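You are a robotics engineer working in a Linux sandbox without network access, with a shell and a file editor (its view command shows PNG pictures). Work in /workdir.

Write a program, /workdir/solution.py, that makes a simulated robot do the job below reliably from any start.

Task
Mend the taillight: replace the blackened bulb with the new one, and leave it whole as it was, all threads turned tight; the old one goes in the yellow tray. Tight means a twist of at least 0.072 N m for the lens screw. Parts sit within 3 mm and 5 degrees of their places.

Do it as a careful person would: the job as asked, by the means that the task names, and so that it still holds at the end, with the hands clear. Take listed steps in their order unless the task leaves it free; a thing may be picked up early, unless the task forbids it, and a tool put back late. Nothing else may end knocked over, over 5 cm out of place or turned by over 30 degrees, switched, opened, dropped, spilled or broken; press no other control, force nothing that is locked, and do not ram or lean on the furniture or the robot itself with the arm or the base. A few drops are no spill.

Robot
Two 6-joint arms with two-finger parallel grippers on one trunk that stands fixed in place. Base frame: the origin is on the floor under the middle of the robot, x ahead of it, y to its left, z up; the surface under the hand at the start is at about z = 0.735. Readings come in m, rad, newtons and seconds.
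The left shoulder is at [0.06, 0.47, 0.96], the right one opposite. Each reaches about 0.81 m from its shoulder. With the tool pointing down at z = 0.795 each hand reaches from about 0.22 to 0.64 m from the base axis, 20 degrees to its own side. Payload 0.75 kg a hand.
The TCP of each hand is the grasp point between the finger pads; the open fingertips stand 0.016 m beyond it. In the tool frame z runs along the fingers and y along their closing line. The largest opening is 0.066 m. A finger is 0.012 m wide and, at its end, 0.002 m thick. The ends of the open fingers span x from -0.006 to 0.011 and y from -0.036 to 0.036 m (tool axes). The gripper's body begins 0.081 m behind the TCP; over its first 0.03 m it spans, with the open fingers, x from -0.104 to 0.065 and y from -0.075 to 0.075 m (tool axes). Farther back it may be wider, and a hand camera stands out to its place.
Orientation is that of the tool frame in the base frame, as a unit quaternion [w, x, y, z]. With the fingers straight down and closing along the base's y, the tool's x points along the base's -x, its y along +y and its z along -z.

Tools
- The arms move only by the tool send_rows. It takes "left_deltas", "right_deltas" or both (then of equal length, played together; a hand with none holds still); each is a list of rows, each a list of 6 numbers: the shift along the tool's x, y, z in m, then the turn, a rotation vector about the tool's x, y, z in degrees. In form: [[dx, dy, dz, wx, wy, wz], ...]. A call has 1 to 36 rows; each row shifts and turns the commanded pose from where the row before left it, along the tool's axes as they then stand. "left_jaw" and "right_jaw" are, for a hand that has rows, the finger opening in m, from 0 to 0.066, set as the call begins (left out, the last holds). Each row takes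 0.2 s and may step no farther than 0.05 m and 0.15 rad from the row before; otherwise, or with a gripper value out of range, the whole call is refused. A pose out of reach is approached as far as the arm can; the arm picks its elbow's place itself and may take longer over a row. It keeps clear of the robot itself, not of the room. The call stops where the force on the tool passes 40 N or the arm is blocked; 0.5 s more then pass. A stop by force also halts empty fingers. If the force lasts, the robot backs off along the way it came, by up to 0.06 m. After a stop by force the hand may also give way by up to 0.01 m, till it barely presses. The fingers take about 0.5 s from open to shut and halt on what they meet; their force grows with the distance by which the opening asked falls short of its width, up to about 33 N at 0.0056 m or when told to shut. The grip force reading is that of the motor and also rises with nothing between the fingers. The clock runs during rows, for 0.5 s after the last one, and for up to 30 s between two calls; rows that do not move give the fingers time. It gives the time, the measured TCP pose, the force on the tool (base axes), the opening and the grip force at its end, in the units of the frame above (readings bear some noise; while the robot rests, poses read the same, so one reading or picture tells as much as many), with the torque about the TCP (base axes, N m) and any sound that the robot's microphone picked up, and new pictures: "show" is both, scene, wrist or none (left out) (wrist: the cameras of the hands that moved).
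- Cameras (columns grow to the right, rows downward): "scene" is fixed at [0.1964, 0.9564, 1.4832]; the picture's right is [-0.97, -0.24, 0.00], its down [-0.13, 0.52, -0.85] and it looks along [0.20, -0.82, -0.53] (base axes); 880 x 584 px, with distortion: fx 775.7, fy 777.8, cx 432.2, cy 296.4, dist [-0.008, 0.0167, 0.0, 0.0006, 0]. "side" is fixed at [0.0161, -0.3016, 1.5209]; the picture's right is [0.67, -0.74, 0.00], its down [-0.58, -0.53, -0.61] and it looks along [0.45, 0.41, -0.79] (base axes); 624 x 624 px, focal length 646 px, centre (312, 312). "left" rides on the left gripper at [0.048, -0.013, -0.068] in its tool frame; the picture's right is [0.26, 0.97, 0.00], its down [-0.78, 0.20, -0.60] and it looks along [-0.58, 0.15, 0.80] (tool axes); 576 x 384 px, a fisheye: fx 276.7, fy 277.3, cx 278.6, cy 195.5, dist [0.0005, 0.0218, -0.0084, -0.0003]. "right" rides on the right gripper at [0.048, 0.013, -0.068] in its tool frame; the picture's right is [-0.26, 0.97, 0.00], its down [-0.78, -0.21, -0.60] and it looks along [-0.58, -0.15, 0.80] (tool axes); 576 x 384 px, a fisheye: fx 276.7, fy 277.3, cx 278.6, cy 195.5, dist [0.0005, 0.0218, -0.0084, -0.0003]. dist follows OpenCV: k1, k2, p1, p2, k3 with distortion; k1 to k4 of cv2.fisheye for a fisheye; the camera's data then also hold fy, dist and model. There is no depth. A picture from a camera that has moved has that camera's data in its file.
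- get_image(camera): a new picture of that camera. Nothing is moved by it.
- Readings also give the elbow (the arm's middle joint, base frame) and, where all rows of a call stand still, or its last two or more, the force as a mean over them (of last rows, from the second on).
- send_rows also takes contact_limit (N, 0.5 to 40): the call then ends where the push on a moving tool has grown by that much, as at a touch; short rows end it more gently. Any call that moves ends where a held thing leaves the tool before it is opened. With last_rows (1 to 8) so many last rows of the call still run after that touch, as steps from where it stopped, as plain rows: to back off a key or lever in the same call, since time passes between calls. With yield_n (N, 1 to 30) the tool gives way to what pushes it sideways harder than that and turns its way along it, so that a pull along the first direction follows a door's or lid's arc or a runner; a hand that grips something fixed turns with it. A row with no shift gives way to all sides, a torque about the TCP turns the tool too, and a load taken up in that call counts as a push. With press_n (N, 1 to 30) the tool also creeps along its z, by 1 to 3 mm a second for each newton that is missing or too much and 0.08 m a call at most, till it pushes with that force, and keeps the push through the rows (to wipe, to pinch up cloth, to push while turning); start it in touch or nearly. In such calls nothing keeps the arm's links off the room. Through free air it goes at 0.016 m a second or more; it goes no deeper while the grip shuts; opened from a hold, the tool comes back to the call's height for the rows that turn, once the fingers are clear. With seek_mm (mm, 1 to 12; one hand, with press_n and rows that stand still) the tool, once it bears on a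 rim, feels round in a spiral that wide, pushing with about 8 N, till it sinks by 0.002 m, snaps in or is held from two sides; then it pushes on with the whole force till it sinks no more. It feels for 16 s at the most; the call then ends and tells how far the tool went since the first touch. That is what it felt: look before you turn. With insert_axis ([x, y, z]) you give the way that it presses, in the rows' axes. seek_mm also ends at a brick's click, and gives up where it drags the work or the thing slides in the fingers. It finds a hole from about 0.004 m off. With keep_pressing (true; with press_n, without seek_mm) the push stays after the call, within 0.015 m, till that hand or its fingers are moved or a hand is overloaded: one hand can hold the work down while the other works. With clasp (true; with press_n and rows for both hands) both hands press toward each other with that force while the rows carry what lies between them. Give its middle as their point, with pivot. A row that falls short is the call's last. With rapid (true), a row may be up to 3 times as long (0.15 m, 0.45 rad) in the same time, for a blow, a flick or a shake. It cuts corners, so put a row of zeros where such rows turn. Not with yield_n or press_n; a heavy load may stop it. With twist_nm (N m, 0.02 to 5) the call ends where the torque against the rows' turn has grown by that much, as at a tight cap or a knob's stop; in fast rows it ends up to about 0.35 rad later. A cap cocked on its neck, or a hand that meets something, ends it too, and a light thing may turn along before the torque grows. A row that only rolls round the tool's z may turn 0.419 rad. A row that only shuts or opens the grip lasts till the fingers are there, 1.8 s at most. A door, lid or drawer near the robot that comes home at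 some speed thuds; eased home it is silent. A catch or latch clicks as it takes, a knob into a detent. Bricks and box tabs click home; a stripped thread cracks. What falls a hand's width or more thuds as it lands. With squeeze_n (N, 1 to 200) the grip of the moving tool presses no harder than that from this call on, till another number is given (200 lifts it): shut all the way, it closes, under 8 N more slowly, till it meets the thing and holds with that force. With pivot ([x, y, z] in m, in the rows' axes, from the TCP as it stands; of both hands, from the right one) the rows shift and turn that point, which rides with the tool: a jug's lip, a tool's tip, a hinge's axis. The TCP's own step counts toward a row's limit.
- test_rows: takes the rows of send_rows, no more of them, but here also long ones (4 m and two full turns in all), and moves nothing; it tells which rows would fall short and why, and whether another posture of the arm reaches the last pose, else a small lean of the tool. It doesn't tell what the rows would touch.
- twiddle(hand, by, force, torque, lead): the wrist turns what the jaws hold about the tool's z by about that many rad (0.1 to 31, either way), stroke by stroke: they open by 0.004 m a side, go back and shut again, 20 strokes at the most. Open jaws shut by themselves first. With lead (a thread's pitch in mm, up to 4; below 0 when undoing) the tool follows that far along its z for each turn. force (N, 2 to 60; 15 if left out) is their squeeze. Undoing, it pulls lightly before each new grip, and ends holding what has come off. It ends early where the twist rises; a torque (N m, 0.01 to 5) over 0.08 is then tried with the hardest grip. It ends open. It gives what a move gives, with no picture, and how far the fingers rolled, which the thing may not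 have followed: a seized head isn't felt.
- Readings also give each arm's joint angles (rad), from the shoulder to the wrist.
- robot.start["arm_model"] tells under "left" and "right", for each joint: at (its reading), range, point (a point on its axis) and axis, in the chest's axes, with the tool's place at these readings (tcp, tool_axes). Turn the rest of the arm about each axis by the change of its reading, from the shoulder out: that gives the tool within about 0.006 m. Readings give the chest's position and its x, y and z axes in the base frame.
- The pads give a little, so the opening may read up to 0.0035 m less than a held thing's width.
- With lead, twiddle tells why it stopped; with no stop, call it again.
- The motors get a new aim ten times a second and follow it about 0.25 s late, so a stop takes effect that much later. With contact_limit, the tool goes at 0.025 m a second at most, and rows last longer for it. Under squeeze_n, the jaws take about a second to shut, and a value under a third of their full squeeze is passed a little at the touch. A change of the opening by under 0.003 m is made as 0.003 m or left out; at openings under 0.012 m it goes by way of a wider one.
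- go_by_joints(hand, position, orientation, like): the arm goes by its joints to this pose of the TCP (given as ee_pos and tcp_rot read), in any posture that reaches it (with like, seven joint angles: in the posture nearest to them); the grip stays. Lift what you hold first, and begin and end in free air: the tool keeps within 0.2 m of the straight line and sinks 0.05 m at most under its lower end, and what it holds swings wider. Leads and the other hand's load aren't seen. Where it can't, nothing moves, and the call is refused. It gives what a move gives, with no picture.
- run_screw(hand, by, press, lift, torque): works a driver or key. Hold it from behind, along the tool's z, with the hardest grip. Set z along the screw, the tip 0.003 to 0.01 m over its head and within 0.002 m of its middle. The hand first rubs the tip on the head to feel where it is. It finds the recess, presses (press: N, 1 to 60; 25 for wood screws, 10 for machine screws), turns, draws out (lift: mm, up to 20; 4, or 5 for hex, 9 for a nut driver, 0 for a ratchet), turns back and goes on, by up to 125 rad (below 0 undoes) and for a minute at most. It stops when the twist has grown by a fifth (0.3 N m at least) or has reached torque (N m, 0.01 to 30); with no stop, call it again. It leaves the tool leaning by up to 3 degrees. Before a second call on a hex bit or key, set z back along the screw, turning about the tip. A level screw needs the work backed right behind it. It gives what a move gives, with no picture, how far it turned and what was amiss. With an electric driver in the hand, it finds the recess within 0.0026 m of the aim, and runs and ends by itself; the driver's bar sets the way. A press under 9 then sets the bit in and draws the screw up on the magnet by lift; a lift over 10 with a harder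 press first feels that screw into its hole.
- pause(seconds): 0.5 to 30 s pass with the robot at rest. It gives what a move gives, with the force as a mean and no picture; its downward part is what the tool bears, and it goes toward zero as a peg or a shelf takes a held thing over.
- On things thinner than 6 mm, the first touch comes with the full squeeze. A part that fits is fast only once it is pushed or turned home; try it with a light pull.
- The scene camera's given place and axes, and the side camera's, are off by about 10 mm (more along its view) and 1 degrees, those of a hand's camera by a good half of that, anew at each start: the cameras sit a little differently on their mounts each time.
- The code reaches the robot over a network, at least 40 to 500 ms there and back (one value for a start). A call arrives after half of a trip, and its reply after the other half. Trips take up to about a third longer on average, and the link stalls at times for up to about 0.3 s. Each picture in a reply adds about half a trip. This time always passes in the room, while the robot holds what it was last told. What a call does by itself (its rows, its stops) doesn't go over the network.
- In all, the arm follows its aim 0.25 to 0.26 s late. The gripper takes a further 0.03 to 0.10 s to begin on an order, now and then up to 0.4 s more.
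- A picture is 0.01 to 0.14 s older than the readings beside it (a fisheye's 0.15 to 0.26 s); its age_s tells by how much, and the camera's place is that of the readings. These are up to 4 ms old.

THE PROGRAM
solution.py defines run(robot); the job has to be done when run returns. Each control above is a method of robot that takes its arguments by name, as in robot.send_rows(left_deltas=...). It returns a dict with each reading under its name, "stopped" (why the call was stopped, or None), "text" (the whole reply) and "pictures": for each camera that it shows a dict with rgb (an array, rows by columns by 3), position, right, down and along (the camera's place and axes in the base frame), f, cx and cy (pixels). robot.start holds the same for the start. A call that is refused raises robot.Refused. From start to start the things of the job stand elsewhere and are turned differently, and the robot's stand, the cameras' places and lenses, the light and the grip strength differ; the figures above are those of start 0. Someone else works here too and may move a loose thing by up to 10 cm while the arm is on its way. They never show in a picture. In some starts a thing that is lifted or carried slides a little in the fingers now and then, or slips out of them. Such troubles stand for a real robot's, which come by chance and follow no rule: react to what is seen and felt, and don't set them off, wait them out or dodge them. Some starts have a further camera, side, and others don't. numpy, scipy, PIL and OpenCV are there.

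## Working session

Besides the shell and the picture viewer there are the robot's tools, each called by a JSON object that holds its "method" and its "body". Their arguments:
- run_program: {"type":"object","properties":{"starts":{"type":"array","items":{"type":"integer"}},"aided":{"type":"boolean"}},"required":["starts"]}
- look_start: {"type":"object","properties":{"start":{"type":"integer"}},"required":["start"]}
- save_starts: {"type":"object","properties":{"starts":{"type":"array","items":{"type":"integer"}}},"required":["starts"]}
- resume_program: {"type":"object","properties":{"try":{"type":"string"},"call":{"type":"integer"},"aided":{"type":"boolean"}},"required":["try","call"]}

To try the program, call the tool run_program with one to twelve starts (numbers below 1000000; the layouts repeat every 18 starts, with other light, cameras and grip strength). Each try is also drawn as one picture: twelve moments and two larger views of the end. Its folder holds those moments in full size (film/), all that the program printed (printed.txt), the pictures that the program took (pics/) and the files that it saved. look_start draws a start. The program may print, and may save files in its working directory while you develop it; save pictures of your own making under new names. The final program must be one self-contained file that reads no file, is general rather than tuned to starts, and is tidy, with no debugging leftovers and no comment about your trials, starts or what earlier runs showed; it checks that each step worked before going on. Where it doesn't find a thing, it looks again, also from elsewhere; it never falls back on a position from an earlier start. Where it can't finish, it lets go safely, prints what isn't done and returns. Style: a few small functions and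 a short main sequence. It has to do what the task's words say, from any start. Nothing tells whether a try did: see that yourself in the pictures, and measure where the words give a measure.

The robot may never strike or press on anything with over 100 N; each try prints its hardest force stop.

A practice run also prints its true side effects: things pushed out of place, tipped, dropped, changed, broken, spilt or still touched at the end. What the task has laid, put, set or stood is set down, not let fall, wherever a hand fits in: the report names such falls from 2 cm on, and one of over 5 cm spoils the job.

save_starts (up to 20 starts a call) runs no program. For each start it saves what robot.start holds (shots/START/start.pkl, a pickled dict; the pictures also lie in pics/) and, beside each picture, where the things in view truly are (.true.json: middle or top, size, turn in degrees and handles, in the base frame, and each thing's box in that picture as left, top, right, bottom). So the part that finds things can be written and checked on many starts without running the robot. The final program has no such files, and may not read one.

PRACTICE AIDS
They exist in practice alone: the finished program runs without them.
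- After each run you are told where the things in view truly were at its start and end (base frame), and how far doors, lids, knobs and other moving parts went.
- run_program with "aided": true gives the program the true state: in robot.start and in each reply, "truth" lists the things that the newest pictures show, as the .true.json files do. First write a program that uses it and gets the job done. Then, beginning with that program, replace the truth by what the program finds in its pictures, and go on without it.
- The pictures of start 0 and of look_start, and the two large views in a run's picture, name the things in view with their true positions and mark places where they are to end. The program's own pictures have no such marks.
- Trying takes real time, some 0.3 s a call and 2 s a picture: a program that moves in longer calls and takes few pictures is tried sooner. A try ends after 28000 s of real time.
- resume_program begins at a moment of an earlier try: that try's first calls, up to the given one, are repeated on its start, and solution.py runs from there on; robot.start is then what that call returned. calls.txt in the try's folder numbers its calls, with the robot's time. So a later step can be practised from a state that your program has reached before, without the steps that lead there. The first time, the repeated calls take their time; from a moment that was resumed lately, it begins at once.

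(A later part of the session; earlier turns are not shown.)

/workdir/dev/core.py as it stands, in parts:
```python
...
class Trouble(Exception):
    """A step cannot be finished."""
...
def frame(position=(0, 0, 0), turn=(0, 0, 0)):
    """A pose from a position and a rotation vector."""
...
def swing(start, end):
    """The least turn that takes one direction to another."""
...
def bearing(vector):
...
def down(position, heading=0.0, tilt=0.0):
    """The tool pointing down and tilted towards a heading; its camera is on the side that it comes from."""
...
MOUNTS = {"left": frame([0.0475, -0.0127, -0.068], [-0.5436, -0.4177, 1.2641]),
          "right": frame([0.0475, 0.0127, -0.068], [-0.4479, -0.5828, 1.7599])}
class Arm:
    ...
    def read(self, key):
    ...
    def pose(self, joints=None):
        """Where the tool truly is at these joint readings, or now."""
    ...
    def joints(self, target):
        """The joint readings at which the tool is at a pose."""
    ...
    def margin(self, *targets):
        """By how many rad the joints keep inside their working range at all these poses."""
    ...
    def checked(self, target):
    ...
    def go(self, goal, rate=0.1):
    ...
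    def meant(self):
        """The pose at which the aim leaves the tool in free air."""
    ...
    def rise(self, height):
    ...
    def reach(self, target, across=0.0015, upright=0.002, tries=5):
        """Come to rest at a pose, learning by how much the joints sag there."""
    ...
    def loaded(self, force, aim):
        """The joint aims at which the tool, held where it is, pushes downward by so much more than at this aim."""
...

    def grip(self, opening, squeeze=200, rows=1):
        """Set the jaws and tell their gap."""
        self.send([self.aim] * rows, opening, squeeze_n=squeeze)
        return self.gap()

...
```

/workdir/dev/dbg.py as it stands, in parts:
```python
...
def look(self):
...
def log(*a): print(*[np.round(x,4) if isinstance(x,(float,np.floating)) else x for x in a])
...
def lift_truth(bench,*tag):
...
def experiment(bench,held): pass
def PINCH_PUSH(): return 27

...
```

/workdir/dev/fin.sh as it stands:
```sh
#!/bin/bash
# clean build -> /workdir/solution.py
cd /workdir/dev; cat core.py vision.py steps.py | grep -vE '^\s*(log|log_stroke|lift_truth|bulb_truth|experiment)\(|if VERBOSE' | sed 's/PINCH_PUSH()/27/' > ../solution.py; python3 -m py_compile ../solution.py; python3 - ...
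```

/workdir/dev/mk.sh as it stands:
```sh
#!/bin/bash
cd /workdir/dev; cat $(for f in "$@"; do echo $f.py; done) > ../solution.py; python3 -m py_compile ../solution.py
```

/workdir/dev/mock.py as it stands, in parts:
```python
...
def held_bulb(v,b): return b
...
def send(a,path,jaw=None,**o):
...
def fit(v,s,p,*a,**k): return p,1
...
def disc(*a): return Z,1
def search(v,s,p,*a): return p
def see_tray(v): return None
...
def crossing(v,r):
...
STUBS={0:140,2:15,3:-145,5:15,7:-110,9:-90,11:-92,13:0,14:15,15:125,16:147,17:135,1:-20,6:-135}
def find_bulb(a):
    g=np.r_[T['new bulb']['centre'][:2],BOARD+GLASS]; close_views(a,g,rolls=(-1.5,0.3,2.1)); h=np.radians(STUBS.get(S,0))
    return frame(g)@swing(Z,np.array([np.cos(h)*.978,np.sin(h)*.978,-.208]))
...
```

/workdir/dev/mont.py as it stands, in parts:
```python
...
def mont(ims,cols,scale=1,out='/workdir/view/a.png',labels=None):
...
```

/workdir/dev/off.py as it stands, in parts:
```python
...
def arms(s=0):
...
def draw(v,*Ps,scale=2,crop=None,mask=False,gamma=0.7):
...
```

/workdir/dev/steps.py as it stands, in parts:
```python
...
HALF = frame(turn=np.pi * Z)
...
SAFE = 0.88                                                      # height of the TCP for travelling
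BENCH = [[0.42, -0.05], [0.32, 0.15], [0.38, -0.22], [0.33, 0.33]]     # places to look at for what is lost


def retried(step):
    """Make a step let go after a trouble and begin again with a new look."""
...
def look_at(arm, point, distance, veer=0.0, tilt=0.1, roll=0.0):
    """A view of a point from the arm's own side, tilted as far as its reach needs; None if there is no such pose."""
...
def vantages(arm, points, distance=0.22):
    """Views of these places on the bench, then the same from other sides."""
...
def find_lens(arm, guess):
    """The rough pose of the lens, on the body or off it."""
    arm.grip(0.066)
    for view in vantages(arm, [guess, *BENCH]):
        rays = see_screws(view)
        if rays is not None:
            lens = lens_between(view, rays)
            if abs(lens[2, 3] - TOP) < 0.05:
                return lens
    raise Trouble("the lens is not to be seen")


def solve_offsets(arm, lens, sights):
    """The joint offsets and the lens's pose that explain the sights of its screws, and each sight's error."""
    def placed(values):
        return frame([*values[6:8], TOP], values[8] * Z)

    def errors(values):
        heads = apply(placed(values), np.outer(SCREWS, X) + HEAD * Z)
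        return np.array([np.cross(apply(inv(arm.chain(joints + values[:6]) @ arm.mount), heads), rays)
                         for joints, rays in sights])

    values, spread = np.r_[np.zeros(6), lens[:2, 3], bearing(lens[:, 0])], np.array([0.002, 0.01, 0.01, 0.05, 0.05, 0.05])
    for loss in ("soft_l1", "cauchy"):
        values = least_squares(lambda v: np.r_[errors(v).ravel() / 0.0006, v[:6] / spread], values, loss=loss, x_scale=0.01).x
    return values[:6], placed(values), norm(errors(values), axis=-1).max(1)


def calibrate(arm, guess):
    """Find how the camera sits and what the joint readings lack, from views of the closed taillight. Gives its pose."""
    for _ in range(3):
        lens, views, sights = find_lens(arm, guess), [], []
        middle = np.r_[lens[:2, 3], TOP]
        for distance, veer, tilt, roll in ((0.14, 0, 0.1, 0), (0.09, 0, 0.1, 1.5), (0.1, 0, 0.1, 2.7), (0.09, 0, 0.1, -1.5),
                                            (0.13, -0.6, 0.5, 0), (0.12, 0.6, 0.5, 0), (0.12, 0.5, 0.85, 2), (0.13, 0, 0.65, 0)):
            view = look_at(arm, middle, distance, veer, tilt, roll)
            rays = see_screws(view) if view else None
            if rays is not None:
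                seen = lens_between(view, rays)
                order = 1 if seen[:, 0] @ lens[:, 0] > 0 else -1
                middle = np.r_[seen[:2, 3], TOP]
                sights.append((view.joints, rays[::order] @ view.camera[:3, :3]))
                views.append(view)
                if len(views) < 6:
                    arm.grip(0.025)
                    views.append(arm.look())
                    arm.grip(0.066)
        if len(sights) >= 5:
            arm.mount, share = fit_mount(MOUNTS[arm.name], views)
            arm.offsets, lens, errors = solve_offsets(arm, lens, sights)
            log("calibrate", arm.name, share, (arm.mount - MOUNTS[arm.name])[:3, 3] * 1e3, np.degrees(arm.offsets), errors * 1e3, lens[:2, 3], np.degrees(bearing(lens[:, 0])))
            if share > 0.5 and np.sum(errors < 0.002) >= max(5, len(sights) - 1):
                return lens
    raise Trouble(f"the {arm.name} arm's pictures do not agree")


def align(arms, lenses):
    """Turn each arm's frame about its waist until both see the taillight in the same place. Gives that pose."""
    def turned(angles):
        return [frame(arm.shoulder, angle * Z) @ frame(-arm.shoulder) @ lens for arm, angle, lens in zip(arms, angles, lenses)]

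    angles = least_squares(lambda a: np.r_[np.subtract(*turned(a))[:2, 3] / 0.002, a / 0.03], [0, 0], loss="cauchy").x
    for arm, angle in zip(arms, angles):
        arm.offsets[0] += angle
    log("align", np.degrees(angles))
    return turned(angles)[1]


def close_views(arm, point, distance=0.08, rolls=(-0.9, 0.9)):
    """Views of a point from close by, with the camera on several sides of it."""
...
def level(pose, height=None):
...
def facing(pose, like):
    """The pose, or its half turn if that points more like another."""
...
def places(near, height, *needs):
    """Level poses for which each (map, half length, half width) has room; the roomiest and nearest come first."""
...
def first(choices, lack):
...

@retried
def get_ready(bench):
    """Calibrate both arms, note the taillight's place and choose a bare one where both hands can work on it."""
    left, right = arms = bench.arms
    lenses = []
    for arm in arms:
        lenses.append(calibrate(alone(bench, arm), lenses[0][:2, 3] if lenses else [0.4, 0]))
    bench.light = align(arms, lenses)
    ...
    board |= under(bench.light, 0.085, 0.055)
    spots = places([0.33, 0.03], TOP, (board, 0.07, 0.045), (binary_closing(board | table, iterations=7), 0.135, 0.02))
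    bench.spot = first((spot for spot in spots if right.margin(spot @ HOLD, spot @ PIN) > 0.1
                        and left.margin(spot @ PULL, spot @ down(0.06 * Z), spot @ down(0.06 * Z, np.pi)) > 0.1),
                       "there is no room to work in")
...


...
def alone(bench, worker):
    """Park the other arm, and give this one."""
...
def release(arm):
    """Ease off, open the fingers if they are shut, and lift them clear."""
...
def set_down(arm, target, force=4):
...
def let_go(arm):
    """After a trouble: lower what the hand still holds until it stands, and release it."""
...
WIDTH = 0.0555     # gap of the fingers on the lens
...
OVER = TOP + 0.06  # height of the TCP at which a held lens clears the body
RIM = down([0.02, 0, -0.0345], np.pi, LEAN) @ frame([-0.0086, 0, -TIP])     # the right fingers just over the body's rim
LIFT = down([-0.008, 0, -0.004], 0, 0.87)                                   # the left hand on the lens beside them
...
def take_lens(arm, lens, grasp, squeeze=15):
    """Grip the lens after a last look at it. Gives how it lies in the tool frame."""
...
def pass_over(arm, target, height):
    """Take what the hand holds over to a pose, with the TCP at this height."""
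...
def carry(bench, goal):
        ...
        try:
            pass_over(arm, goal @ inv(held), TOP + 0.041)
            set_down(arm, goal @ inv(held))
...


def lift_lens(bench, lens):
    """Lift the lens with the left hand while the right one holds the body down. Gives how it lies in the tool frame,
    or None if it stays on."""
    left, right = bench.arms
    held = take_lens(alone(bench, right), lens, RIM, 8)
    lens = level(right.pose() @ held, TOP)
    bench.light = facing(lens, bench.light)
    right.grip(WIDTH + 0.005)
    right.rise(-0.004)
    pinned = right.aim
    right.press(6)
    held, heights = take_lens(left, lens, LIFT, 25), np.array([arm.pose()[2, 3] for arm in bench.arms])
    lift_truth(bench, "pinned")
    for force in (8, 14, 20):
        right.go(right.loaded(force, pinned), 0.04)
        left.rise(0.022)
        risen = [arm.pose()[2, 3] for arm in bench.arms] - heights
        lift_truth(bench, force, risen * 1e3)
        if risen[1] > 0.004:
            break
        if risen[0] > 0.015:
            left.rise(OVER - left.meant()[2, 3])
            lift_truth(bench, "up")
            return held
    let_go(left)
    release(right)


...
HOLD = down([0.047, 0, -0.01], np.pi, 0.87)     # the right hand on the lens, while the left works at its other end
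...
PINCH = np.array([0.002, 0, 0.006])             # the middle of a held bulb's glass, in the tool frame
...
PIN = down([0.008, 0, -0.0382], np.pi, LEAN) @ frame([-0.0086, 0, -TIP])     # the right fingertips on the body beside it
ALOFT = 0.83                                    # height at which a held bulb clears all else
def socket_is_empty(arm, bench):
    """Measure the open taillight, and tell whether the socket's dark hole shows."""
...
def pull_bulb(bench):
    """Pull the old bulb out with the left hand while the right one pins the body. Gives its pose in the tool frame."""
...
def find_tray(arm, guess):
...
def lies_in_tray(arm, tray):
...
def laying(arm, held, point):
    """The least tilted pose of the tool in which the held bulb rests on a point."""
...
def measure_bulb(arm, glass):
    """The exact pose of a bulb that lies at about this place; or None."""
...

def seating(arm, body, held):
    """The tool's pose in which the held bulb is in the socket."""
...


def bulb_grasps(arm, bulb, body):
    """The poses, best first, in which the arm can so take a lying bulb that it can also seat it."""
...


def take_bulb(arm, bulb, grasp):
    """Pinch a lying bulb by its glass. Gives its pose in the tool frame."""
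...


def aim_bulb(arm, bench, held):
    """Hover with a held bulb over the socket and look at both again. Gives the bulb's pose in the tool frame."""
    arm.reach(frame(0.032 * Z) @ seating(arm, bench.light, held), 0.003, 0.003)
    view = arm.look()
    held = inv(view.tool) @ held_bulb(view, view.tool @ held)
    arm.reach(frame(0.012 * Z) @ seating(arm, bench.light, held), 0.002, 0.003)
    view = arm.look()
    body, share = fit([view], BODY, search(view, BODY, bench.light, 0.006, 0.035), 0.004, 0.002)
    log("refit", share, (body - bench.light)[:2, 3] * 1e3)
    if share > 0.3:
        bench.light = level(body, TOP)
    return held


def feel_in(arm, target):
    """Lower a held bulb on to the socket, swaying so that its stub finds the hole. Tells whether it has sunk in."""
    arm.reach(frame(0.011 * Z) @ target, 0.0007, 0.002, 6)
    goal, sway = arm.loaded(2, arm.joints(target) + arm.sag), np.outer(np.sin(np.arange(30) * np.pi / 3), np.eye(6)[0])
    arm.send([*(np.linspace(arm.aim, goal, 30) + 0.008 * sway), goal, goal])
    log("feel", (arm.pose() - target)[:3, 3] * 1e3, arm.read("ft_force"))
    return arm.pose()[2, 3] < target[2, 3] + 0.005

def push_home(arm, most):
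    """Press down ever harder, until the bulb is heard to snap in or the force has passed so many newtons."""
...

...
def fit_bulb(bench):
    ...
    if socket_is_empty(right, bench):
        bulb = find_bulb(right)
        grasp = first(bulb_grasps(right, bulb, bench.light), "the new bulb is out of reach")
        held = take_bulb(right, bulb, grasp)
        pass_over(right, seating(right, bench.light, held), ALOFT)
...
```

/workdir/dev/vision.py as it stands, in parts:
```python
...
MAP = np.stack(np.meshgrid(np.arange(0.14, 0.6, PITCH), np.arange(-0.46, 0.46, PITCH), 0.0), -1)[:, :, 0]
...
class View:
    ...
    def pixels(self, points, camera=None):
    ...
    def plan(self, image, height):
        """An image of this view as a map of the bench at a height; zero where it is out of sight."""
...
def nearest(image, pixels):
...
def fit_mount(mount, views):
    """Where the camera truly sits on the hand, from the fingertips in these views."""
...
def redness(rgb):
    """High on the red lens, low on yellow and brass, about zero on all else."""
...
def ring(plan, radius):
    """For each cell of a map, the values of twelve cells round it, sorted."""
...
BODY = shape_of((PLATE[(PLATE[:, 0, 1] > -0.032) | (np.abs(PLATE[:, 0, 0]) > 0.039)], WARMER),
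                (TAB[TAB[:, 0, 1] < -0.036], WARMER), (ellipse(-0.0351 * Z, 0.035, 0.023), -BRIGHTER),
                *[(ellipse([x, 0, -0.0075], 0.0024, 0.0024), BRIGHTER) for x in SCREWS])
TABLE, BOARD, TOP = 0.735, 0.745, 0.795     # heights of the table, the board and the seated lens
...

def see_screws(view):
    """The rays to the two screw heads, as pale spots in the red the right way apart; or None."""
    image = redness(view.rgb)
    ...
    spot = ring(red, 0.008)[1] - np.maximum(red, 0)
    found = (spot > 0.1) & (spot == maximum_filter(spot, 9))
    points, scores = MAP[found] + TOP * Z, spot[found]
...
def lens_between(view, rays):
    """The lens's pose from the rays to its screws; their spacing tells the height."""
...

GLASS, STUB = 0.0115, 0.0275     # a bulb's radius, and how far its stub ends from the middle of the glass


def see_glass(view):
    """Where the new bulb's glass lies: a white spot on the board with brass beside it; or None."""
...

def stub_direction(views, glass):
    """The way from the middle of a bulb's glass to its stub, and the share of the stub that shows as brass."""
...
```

View /workdir/view/a.png

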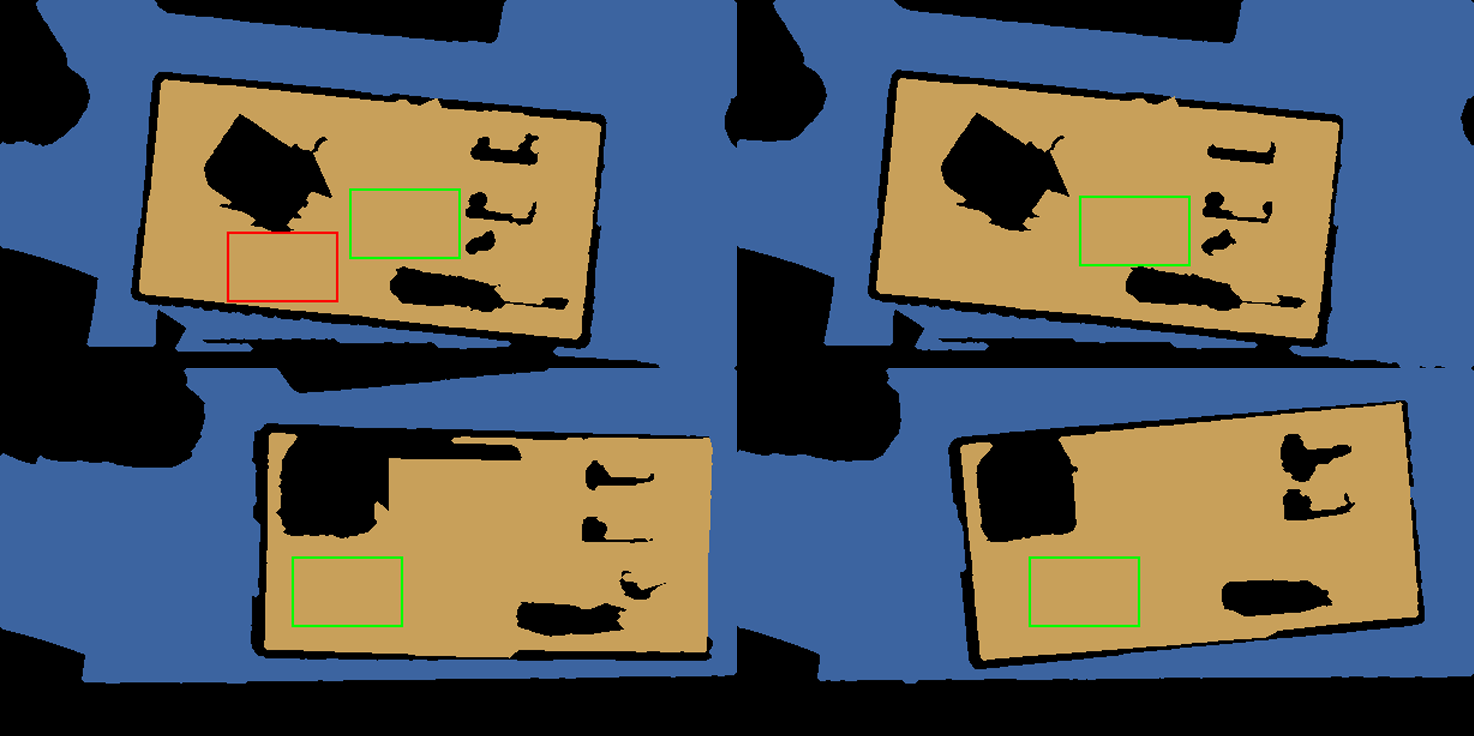

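```bash
cd /workdir/dev; cp steps.py steps_v5.py; python3 - <<'E'
def sub(f,a,b,n=1):
    s=open(f).read(); assert s.count(a)>=1,(f,a); assert n==0 or s.count(a)==n,(f,a,s.count(a)); open(f,'w').write(s.replace(a,b))
def cut(f,a,b,new):
    s=open(f).read(); i=s.index(a); j=s.index(b,i); open(f,'w').write(s[:i]+new+s[j:])
f='steps.py'
# spot
sub(f,'''first((spot for spot in spots if right.margin(spot @ HOLD, spot @ PIN) > 0.1
''','''first((spot for spot in spots if spot[0, 3] > NEAREST and right.margin(spot @ HOLD, spot @ PIN) > 0.1
''')
sub(f,'BENCH = [[','NEAREST = 0.285                                                  # least x at which both hands have room to work\nBENCH = [[')
# calibration
sub('vision.py','''def see_screws(view):
    """The rays to the two screw heads, as pale spots in the red the right way apart; or None."""''','''def see_screws(view, near, within):
    """The rays to the two screw heads, as pale spots in the red the right way apart and near a point; or None."""''')
sub('vision.py','found = (spot > 0.1) & (spot == maximum_filter(spot, 9))','found = (spot > 0.1) & (spot == maximum_filter(spot, 9)) & (norm(MAP[..., :2] - near[:2], axis=-1) < within)')
sub(f,'''        rays = see_screws(view)
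        if rays is not None:
            lens = lens_between(view, rays)''','''        rays = see_screws(view, view.tool[:, 3], 0.25)
        if rays is not None:
            lens = lens_between(view, rays)''')
cut(f,'def calibrate','def align','''def sight_screws(arm, middle, *stance):
    """A view of the lens and the rays to its screws, with a second try that has it lower in the picture; or None."""
    point = middle
    for _ in range(2):
        view = look_at(arm, point, *stance)
        if view is None:
            return None
        rays, point = see_screws(view, middle, 0.09), middle + 0.025 * view.tool[:3, 0]
        if rays is not None:
            return view, rays


def calibrate(arm, guess):
    """Find how the camera sits and what the joint readings lack, from views of the closed taillight. Gives its pose."""
    for _ in range(2):
        lens, views, sights = find_lens(arm, guess), [], []
        for view, rays in filter(None, (sight_screws(arm, np.r_[lens[:2, 3], TOP], *stance) for stance in STANCES)):
            order = 1 if lens_between(view, rays)[:, 0] @ lens[:, 0] > 0 else -1
            sights.append((view.joints, rays[::order] @ view.camera[:3, :3]))
            views.append(view)
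            if len(views) < 6:
                arm.grip(0.025)
                views.append(arm.look())
                arm.grip(0.066)
        if len(sights) >= 5:
            mount, share = fit_mount(MOUNTS[arm.name], views)
            offsets, lens, errors = solve_offsets(arm, mount, lens, sights)
            log("calibrate", arm.name, share, (mount - MOUNTS[arm.name])[:3, 3] * 1e3, np.degrees(offsets), errors * 1e3, lens[:2, 3], np.degrees(bearing(lens[:, 0])))
            if share > 0.5 and np.sum(errors < 0.002) >= max(5, len(sights) - 1):
                arm.mount, arm.offsets = mount, offsets
                return lens
    raise Trouble(f"the {arm.name} arm's pictures do not agree")


''')
sub(f,'def solve_offsets(arm, lens, sights)','def solve_offsets(arm, mount, lens, sights)')
sub(f,'values[:6]) @ arm.mount), heads)','values[:6]) @ mount), heads)')
sub(f,'''# places to look at for what is lost
''','''# places to look at for what is lost
STANCES = [(0.14, 0, 0.1, 0), (0.09, 0, 0.1, 1.5), (0.1, 0, 0.1, 2.7), (0.09, 0, 0.1, -1.5),     # distance, veer, tilt, roll
           (0.13, -0.6, 0.5, 0), (0.12, 0.6, 0.5, 0), (0.12, 0.5, 0.85, 2), (0.13, 0, 0.65, 0)]
''')
# sway
sub('core.py','''    def grip(self''','''    def sway(self, goal, rows):
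        """Go slowly to a joint aim, swaying from the waist so that what the hand holds does not stick."""
        swings = np.outer(0.008 * np.sin(np.arange(rows) * np.pi / 3), np.eye(6)[0])
        self.send([*(np.linspace(self.aim, goal, rows) + swings), goal, goal])

    def grip(self''')
cut(f,'def aim_bulb','def push_home','''def aim_bulb(arm, bench, held):
    """Hover with a held bulb over the socket and look at both again. Gives the bulb's pose in the tool frame."""
    arm.reach(frame(0.032 * Z) @ seating(arm, bench.light, held), 0.003, 0.003)
    view = arm.look()
    body, share = fit([view], BODY, search(view, BODY, bench.light, 0.008, 0.035), 0.004, 0.002)
    log("refit", share, (body - bench.light)[:2, 3] * 1e3)
    if share > 0.45:
        bench.light = level(body, TOP)
    return inv(view.tool) @ held_bulb(view, view.tool @ held)


def feel_in(arm, target):
    """Lower a held bulb on to the socket so that its stub finds the hole. Tells whether it has sunk in."""
    arm.reach(frame(0.011 * Z) @ target, 0.0007, 0.002, 6)
    arm.sway(arm.loaded(2, arm.joints(target) + arm.sag), 30)
    log("feel", (arm.pose() - target)[:3, 3] * 1e3, arm.read("ft_force"))
    return arm.pose()[2, 3] < target[2, 3] + 0.005


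''')
# lift
cut(f,'def lift_lens','@retried\ndef take_off_lens','''def lift_lens(bench, lens):
    """Lift the lens with the left hand; if the body comes along, the right fingers hold it back by its rim. Gives how
    the lens lies in the tool frame, or None if it stays on."""
    left, right = bench.arms
    held = take_lens(alone(bench, right), lens, RIM, 8)
    lens = level(right.pose() @ held, TOP)
    bench.light = facing(lens, bench.light)
    right.grip(WIDTH + 0.006)
    held, heights = take_lens(left, lens, LIFT, 25), np.array([arm.pose()[2, 3] for arm in bench.arms])
    hovering, start = right.aim, left.meant()
    lift_truth(bench, "pinned")
    for force, height in ((0, 0.02), (8, 0.03), (16, 0.045)):
        right.go(right.loaded(force, hovering), 0.04)
        left.sway(left.checked(frame(height * Z) @ start) + left.sag, 25)
        risen = [arm.pose()[2, 3] for arm in bench.arms] - heights
        lift_truth(bench, force, risen * 1e3)
        if risen[0] - max(risen[1], 0) > 0.016 + 0.002 * (force > 0):
            left.rise(OVER - left.meant()[2, 3])
            lift_truth(bench, "up")
            return held
    let_go(left)
    release(right)


''')
sub(f,'TOP + 0.041','OVER - 0.008')
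# bulbs
cut(f,'@retried\ndef discard_bulb','def seating','''def measure_bulb(arm, glass, shade):
    """The exact pose of a bulb that lies at about this place; or None."""
    views = close_views(arm, glass, rolls=(-1.5, 0.3, 2.1))
    rays, contrasts = zip(*[disc(view, -shade * np.log(view.rgb.min(2) + 8), glass, GLASS, 0.012) for view in views])
    glass, miss = crossing(views, rays)
    stub, share = stub_direction(views, glass)
    log("bulb", glass, miss * 1e3, np.array(contrasts), stub, share)
    if miss < 0.002 and share > 0.5:
        return frame(glass) @ swing(Z, stub)


def find_bulb(arm, shade, points):
    """The pose of the new or the old bulb, looked for at these places."""
    arm.grip(0.066)
    for view in vantages(arm, points, 0.2):
        glass = see_glass(view, shade)
        with suppress(Trouble):
            bulb = None if glass is None else measure_bulb(arm, glass, shade)
            if bulb is not None:
                return bulb
    raise Trouble("the bulb is not to be seen")


''')
cut(f,'def bulb_grasps','def take_bulb','''def bulb_grasps(arm, bulb):
    """The poses, best first, in which the arm can take a lying bulb so that it later points down from a leaning hand."""
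    for veer, lean in product((0, 0.25, -0.25, 0.5, -0.5), (0.9, 1.0, 0.75, 1.07)):
        tilt = np.arccos(-bulb[2, 2]) - lean
        grasp = down(bulb[:3, 3], bearing(bulb[:, 2]) + veer, tilt) @ HALF @ frame(-PINCH)
        if tilt < 0.75 and arm.margin(grasp, frame(0.06 * Z) @ grasp) > 0.05:
            yield grasp


''')
sub(f,'''def aim_bulb''','''def lay_in_tray(arm, held, tray):
    """Carry a held bulb to the tray, following it if it has been moved, and lay it in. Gives where the tray is."""
    for _ in range(3):
        pass_over(arm, laying(arm, held, tray), ALOFT)
        seen = see_tray(arm.look())
        log("tray", tray, seen)
        if seen is None or norm(seen[0] - tray) < (0.015 if seen[1] else 0.035):
            break
        tray = seen[0]
    set_down(arm, laying(arm, held, STRAY(tray)), 2)
    return tray


@retried
def discard_bulb(bench):
    """Take the old bulb out, or up from where it has got to, and lay it in the tray."""
    left = alone(bench, bench.arms[0])
    tray = find_tray(left, [0.38, 0.17])
    if not socket_is_empty(left, bench):
        held = pull_bulb(bench)
    elif lies_in_tray(left, tray):
        return
    else:
        bulb = find_bulb(left, OLD, [tray - 0.1 * X, bench.light[:, 3], *BENCH])
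        held = take_bulb(left, bulb, first(bulb_grasps(left, bulb), "the old bulb is out of reach"))
    if not lies_in_tray(left, lay_in_tray(alone(bench, left), held, tray)):
        raise Trouble("the old bulb is not in the tray")


def aim_bulb''')
sub(f,'''        bulb = find_bulb(right)
        grasp = first(bulb_grasps(right, bulb, bench.light), "the new bulb is out of reach")
''','''        bulb = find_bulb(right, NEW, [[0.42, -0.18], [0.42, -0.05], [0.33, -0.3], [0.33, 0.05]])
        grasp = first((grasp for grasp in bulb_grasps(right, bulb)
                       if right.margin(seating(right, bench.light, inv(grasp) @ bulb)) > 0.05), "the new bulb is out of reach")
''')
sub(f,'''    left, right = bench.arms
    if socket_is_empty(right, bench):
        bulb''','''    right = bench.arms[1]
    if socket_is_empty(right, bench):
        bulb''')
cut('vision.py','def see_glass','def stub_direction','''def see_glass(view, shade):
    """Where a bulb's glass lies: a white or dark spot on the bench with brass beside it; or None."""
    white = gaussian_filter(view.plan(np.log(view.rgb.min(2) + 8), BOARD + GLASS), 1)
    brass = gaussian_filter(view.plan(-redness(view.rgb), BOARD + GLASS), 1)
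    spot = ring(shade * white, 0.005)[0 if shade == NEW else 4] - ring(shade * white, 0.019)[-3]
    spot *= (ring(brass, 0.016)[-1] > 0.3) & (ring(brass, 0.04)[-2] < 0.3) & (brass < 0.15) & (ring(white, 0.019)[0] > 1)
    return MAP[np.unravel_index(spot.argmax(), spot.shape)] + (BOARD + GLASS) * Z if spot.max() > 0.12 else None


''')
sub('vision.py','''ends from the middle of the glass
''','''ends from the middle of the glass
NEW, OLD = 1, -1                 # the shades of the bulbs' glass
''')
E
echo "def STRAY(t): return t" >> dbg.py; sed -i "s#sed 's/PINCH_PUSH()/27/'#sed 's/PINCH_PUSH()/27/; s/STRAY(tray)/tray/'#" fin.sh
sed -i 's/^def find_bulb(a):/def STRAY(t): return t\ndef find_bulb(a,*k):/' mock.py
cat > r5.py <<'E'
from off import *
import glob
ims=[]
V,z=views('053_start111',pick=lambda i,l:l['t']>838)
for v in V:
    g=see_glass(v,OLD); print(v.l['tag'][:3],g,see_glass(v,NEW))
    p=v.pixels(np.array([0.418,-0.17,0.755])); 
    if 0<p[0]<576 and 0<p[1]<384 and nearest(v.clear,p)>0: ims.append(draw(v,scale=3,crop=(np.array([0.418,-0.17,0.755]),(240,240))))
mont(ims,6)
for run in ['051_start%d'%s for s in(108,100,103,109)]+['052_start%d'%s for s in(105,103,115,110)]+['053_start113']:
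    V,z=views(run,pick=lambda i,l:l['tag'][:3]==['look_at','vantages','find_bulb'])
    print(run,[(see_glass(v,NEW),see_glass(v,OLD)) for v in V[:1]])
E
python3 r5.py; python3 mock.py 0 3 4 5 7
```

```text
['look_at', 'vantages', 'find_tray'] None None
['look_at', 'close_views', 'measure_body'] None None
['look_at', 'close_views', 'measure_body'] [ 0.3155 -0.301   0.7565] [ 0.332  -0.3205  0.7565]
['look_at', 'close_views', 'lies_in_tray'] None None
['look_at', 'close_views', 'lies_in_tray'] [ 0.422  -0.148   0.7565] None
['look_at', 'vantages', 'find_tray'] None None
['look_at', 'close_views', 'measure_body'] None None
['look_at', 'close_views', 'measure_body'] [ 0.314  -0.3055  0.7565] [ 0.332  -0.3205  0.7565]
['look_at', 'close_views', 'lies_in_tray'] None None
['look_at', 'close_views', 'lies_in_tray'] None None
051_start108 [(array([ 0.3515, -0.1525,  0.7565]), None)]
051_start100 [(array([ 0.3155, -0.1165,  0.7565]), array([ 0.332 , -0.1435,  0.7565]))]
051_start103 [(None, None)]
051_start109 [(array([ 0.356 , -0.151 ,  0.7565]), array([ 0.368 , -0.1405,  0.7565]))]
052_start105 [(None, None)]
052_start103 [(None, None)]
052_start115 [(array([ 0.437 , -0.187 ,  0.7565]), array([ 0.4055, -0.2035,  0.7565]))]
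052_start110 [(None, None)]
053_start113 [(array([ 0.464 , -0.238 ,  0.7565]), array([ 0.479 , -0.25  ,  0.7565]))]
0 1411 [] 124.0 78
[]
3 1431 [] -138.0 78
[]
4 1435 [] -135.0 78
[]
5 1425 [] -157.0 105
[]
7 1421 [] -108.0 78
[]
```

View /workdir/view/a.png

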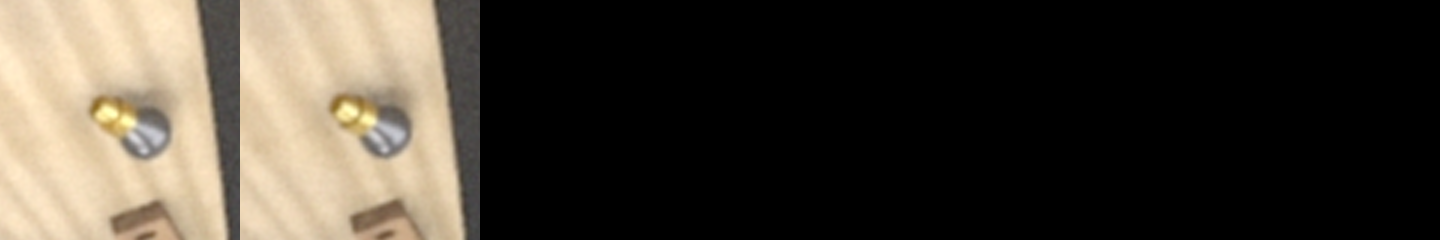

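```bash
cd /workdir/dev; python3 - <<'E'
def sub(f,a,b,n=1):
    s=open(f).read(); assert s.count(a)>=1,(f,a); assert n==0 or s.count(a)==n,(f,a,s.count(a)); open(f,'w').write(s.replace(a,b))
def cut(f,a,b,new):
    s=open(f).read(); i=s.index(a); j=s.index(b,i); open(f,'w').write(s[:i]+new+s[j:])
sub('vision.py','''NEW, OLD = 1, -1                 # the shades of the bulbs' glass
''','''

def whiteness(rgb):
    """High on the new bulb's glass."""
    return np.log(rgb.min(-1) + 8)


def sootiness(rgb):
    """High on the old bulb's glass: dark, and less warm than wood."""
    return 0.4 * (4 + np.log(rgb + 8) @ [-1.5, 0, 1])
''')
cut('vision.py','def see_glass','def stub_direction','''def see_glass(view, shade):
    """Where a bulb's glass lies: a spot of its shade with brass beside it; or None."""
    glass, brass = (gaussian_filter(view.plan(image, BOARD + GLASS), 1) for image in (shade(view.rgb), -redness(view.rgb)))
    seen = ring(view.plan(view.clear, BOARD + GLASS), 0.021)[0] > 0.9
    spot = np.minimum(glass, ring(glass, 0.005)[0]) - ring(glass, 0.019)[-3]
    spot *= (ring(brass, 0.016)[-1] > 0.3) & (ring(brass, 0.04)[-2] < 0.3) & (brass < 0.15) & seen
    log("glass", spot.max())
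    return MAP[np.unravel_index(spot.argmax(), spot.shape)] + (BOARD + GLASS) * Z if spot.max() > 0.12 else None


''')
sub('steps.py','-shade * np.log(view.rgb.min(2) + 8)','-shade(view.rgb)')
sub('steps.py','find_bulb(left, OLD,','find_bulb(left, sootiness,')
sub('steps.py','find_bulb(right, NEW,','find_bulb(right, whiteness,')
E
sed -i 's/OLD/sootiness/g; s/NEW/whiteness/g; s/^ims=\[\]/ims=[]\ndef log(*a): print("%.2f"%a[1],end=" ")/' r5.py; python3 r5.py
```

```text
glass -0.0
glass -0.0
['look_at', 'vantages', 'find_tray'] None None
glass 0.0
glass 0.0
['look_at', 'close_views', 'measure_body'] None None
glass 0.06230504483726784
glass 0.28064016317232543
['look_at', 'close_views', 'measure_body'] None [ 0.332  -0.3205  0.7565]
glass 0.0
glass 0.0
['look_at', 'close_views', 'lies_in_tray'] None None
glass 0.12632721163995453
glass 0.0
['look_at', 'close_views', 'lies_in_tray'] [ 0.4205 -0.1885  0.7565] None
glass -0.0
glass -0.0
['look_at', 'vantages', 'find_tray'] None None
glass 0.0
glass 0.0
['look_at', 'close_views', 'measure_body'] None None
glass 0.04072548396297693
glass 0.2830032460658991
['look_at', 'close_views', 'measure_body'] None [ 0.332  -0.3205  0.7565]
glass 0.0
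glass 0.0
['look_at', 'close_views', 'lies_in_tray'] None None
glass 0.09522773604992452
glass 0.0
['look_at', 'close_views', 'lies_in_tray'] None None
glass 0.7093265409755833
glass 0.03007641251160076
051_start108 [(array([ 0.3515, -0.1525,  0.7565]), None)]
glass 0.5477381009473312
glass 0.07054505756229013
051_start100 [(array([ 0.3155, -0.1165,  0.7565]), None)]
glass 0.03563326354813068
glass 0.017614422058755186
051_start103 [(None, None)]
glass 0.6557696444270746
glass 0.0334372344565248
051_start109 [(array([ 0.356 , -0.151 ,  0.7565]), None)]
glass -0.0
glass 0.007640920166008924
052_start105 [(None, None)]
glass 0.015174067437888183
glass 0.010688055892577708
052_start103 [(None, None)]
glass 0.6365866796422006
glass 0.04654347676104753
052_start115 [(array([ 0.437 , -0.187 ,  0.7565]), None)]
glass 0.05009526361660033
glass 0.011794171651645868
052_start110 [(None, None)]
glass 0.8530322432528834
glass 0.03387471899636263
053_start113 [(array([ 0.464 , -0.238 ,  0.7565]), None)]
```

```bash
cd /workdir/dev; sed -i 's/return 0.4 \* (4 + np.log(rgb + 8) @ \[-1.5, 0, 1\])/return np.log(rgb + 8) @ [-0.75, 0, 0.5]/' vision.py; cat > t14.py <<'E'
DONE=[]
def STRAY(t):
    h=B[0].home[:3,3]
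    if h[1]<-0.08 and not DONE: DONE.append(1); return np.r_[h[0]-0.02,h[1]+0.02,BOARD]
    return t
E
python3 r5.py | grep -v "^glass" | head -10; python3 mock.py 1 2 6; ./mk.sh core vision steps dbg t14
```

```text
['look_at', 'vantages', 'find_tray'] None None
['look_at', 'close_views', 'measure_body'] None None
['look_at', 'close_views', 'measure_body'] None [ 0.332  -0.3205  0.7565]
['look_at', 'close_views', 'lies_in_tray'] None None
['look_at', 'close_views', 'lies_in_tray'] [ 0.4205 -0.1885  0.7565] None
['look_at', 'vantages', 'find_tray'] None None
['look_at', 'close_views', 'measure_body'] None None
['look_at', 'close_views', 'measure_body'] None [ 0.332  -0.3205  0.7565]
['look_at', 'close_views', 'lies_in_tray'] None None
['look_at', 'close_views', 'lies_in_tray'] None None
1 1404 [] 75.0 78
[]
2 1416 [] 89.0 78
[]
6 1433 [] -106.0 78
[]
```

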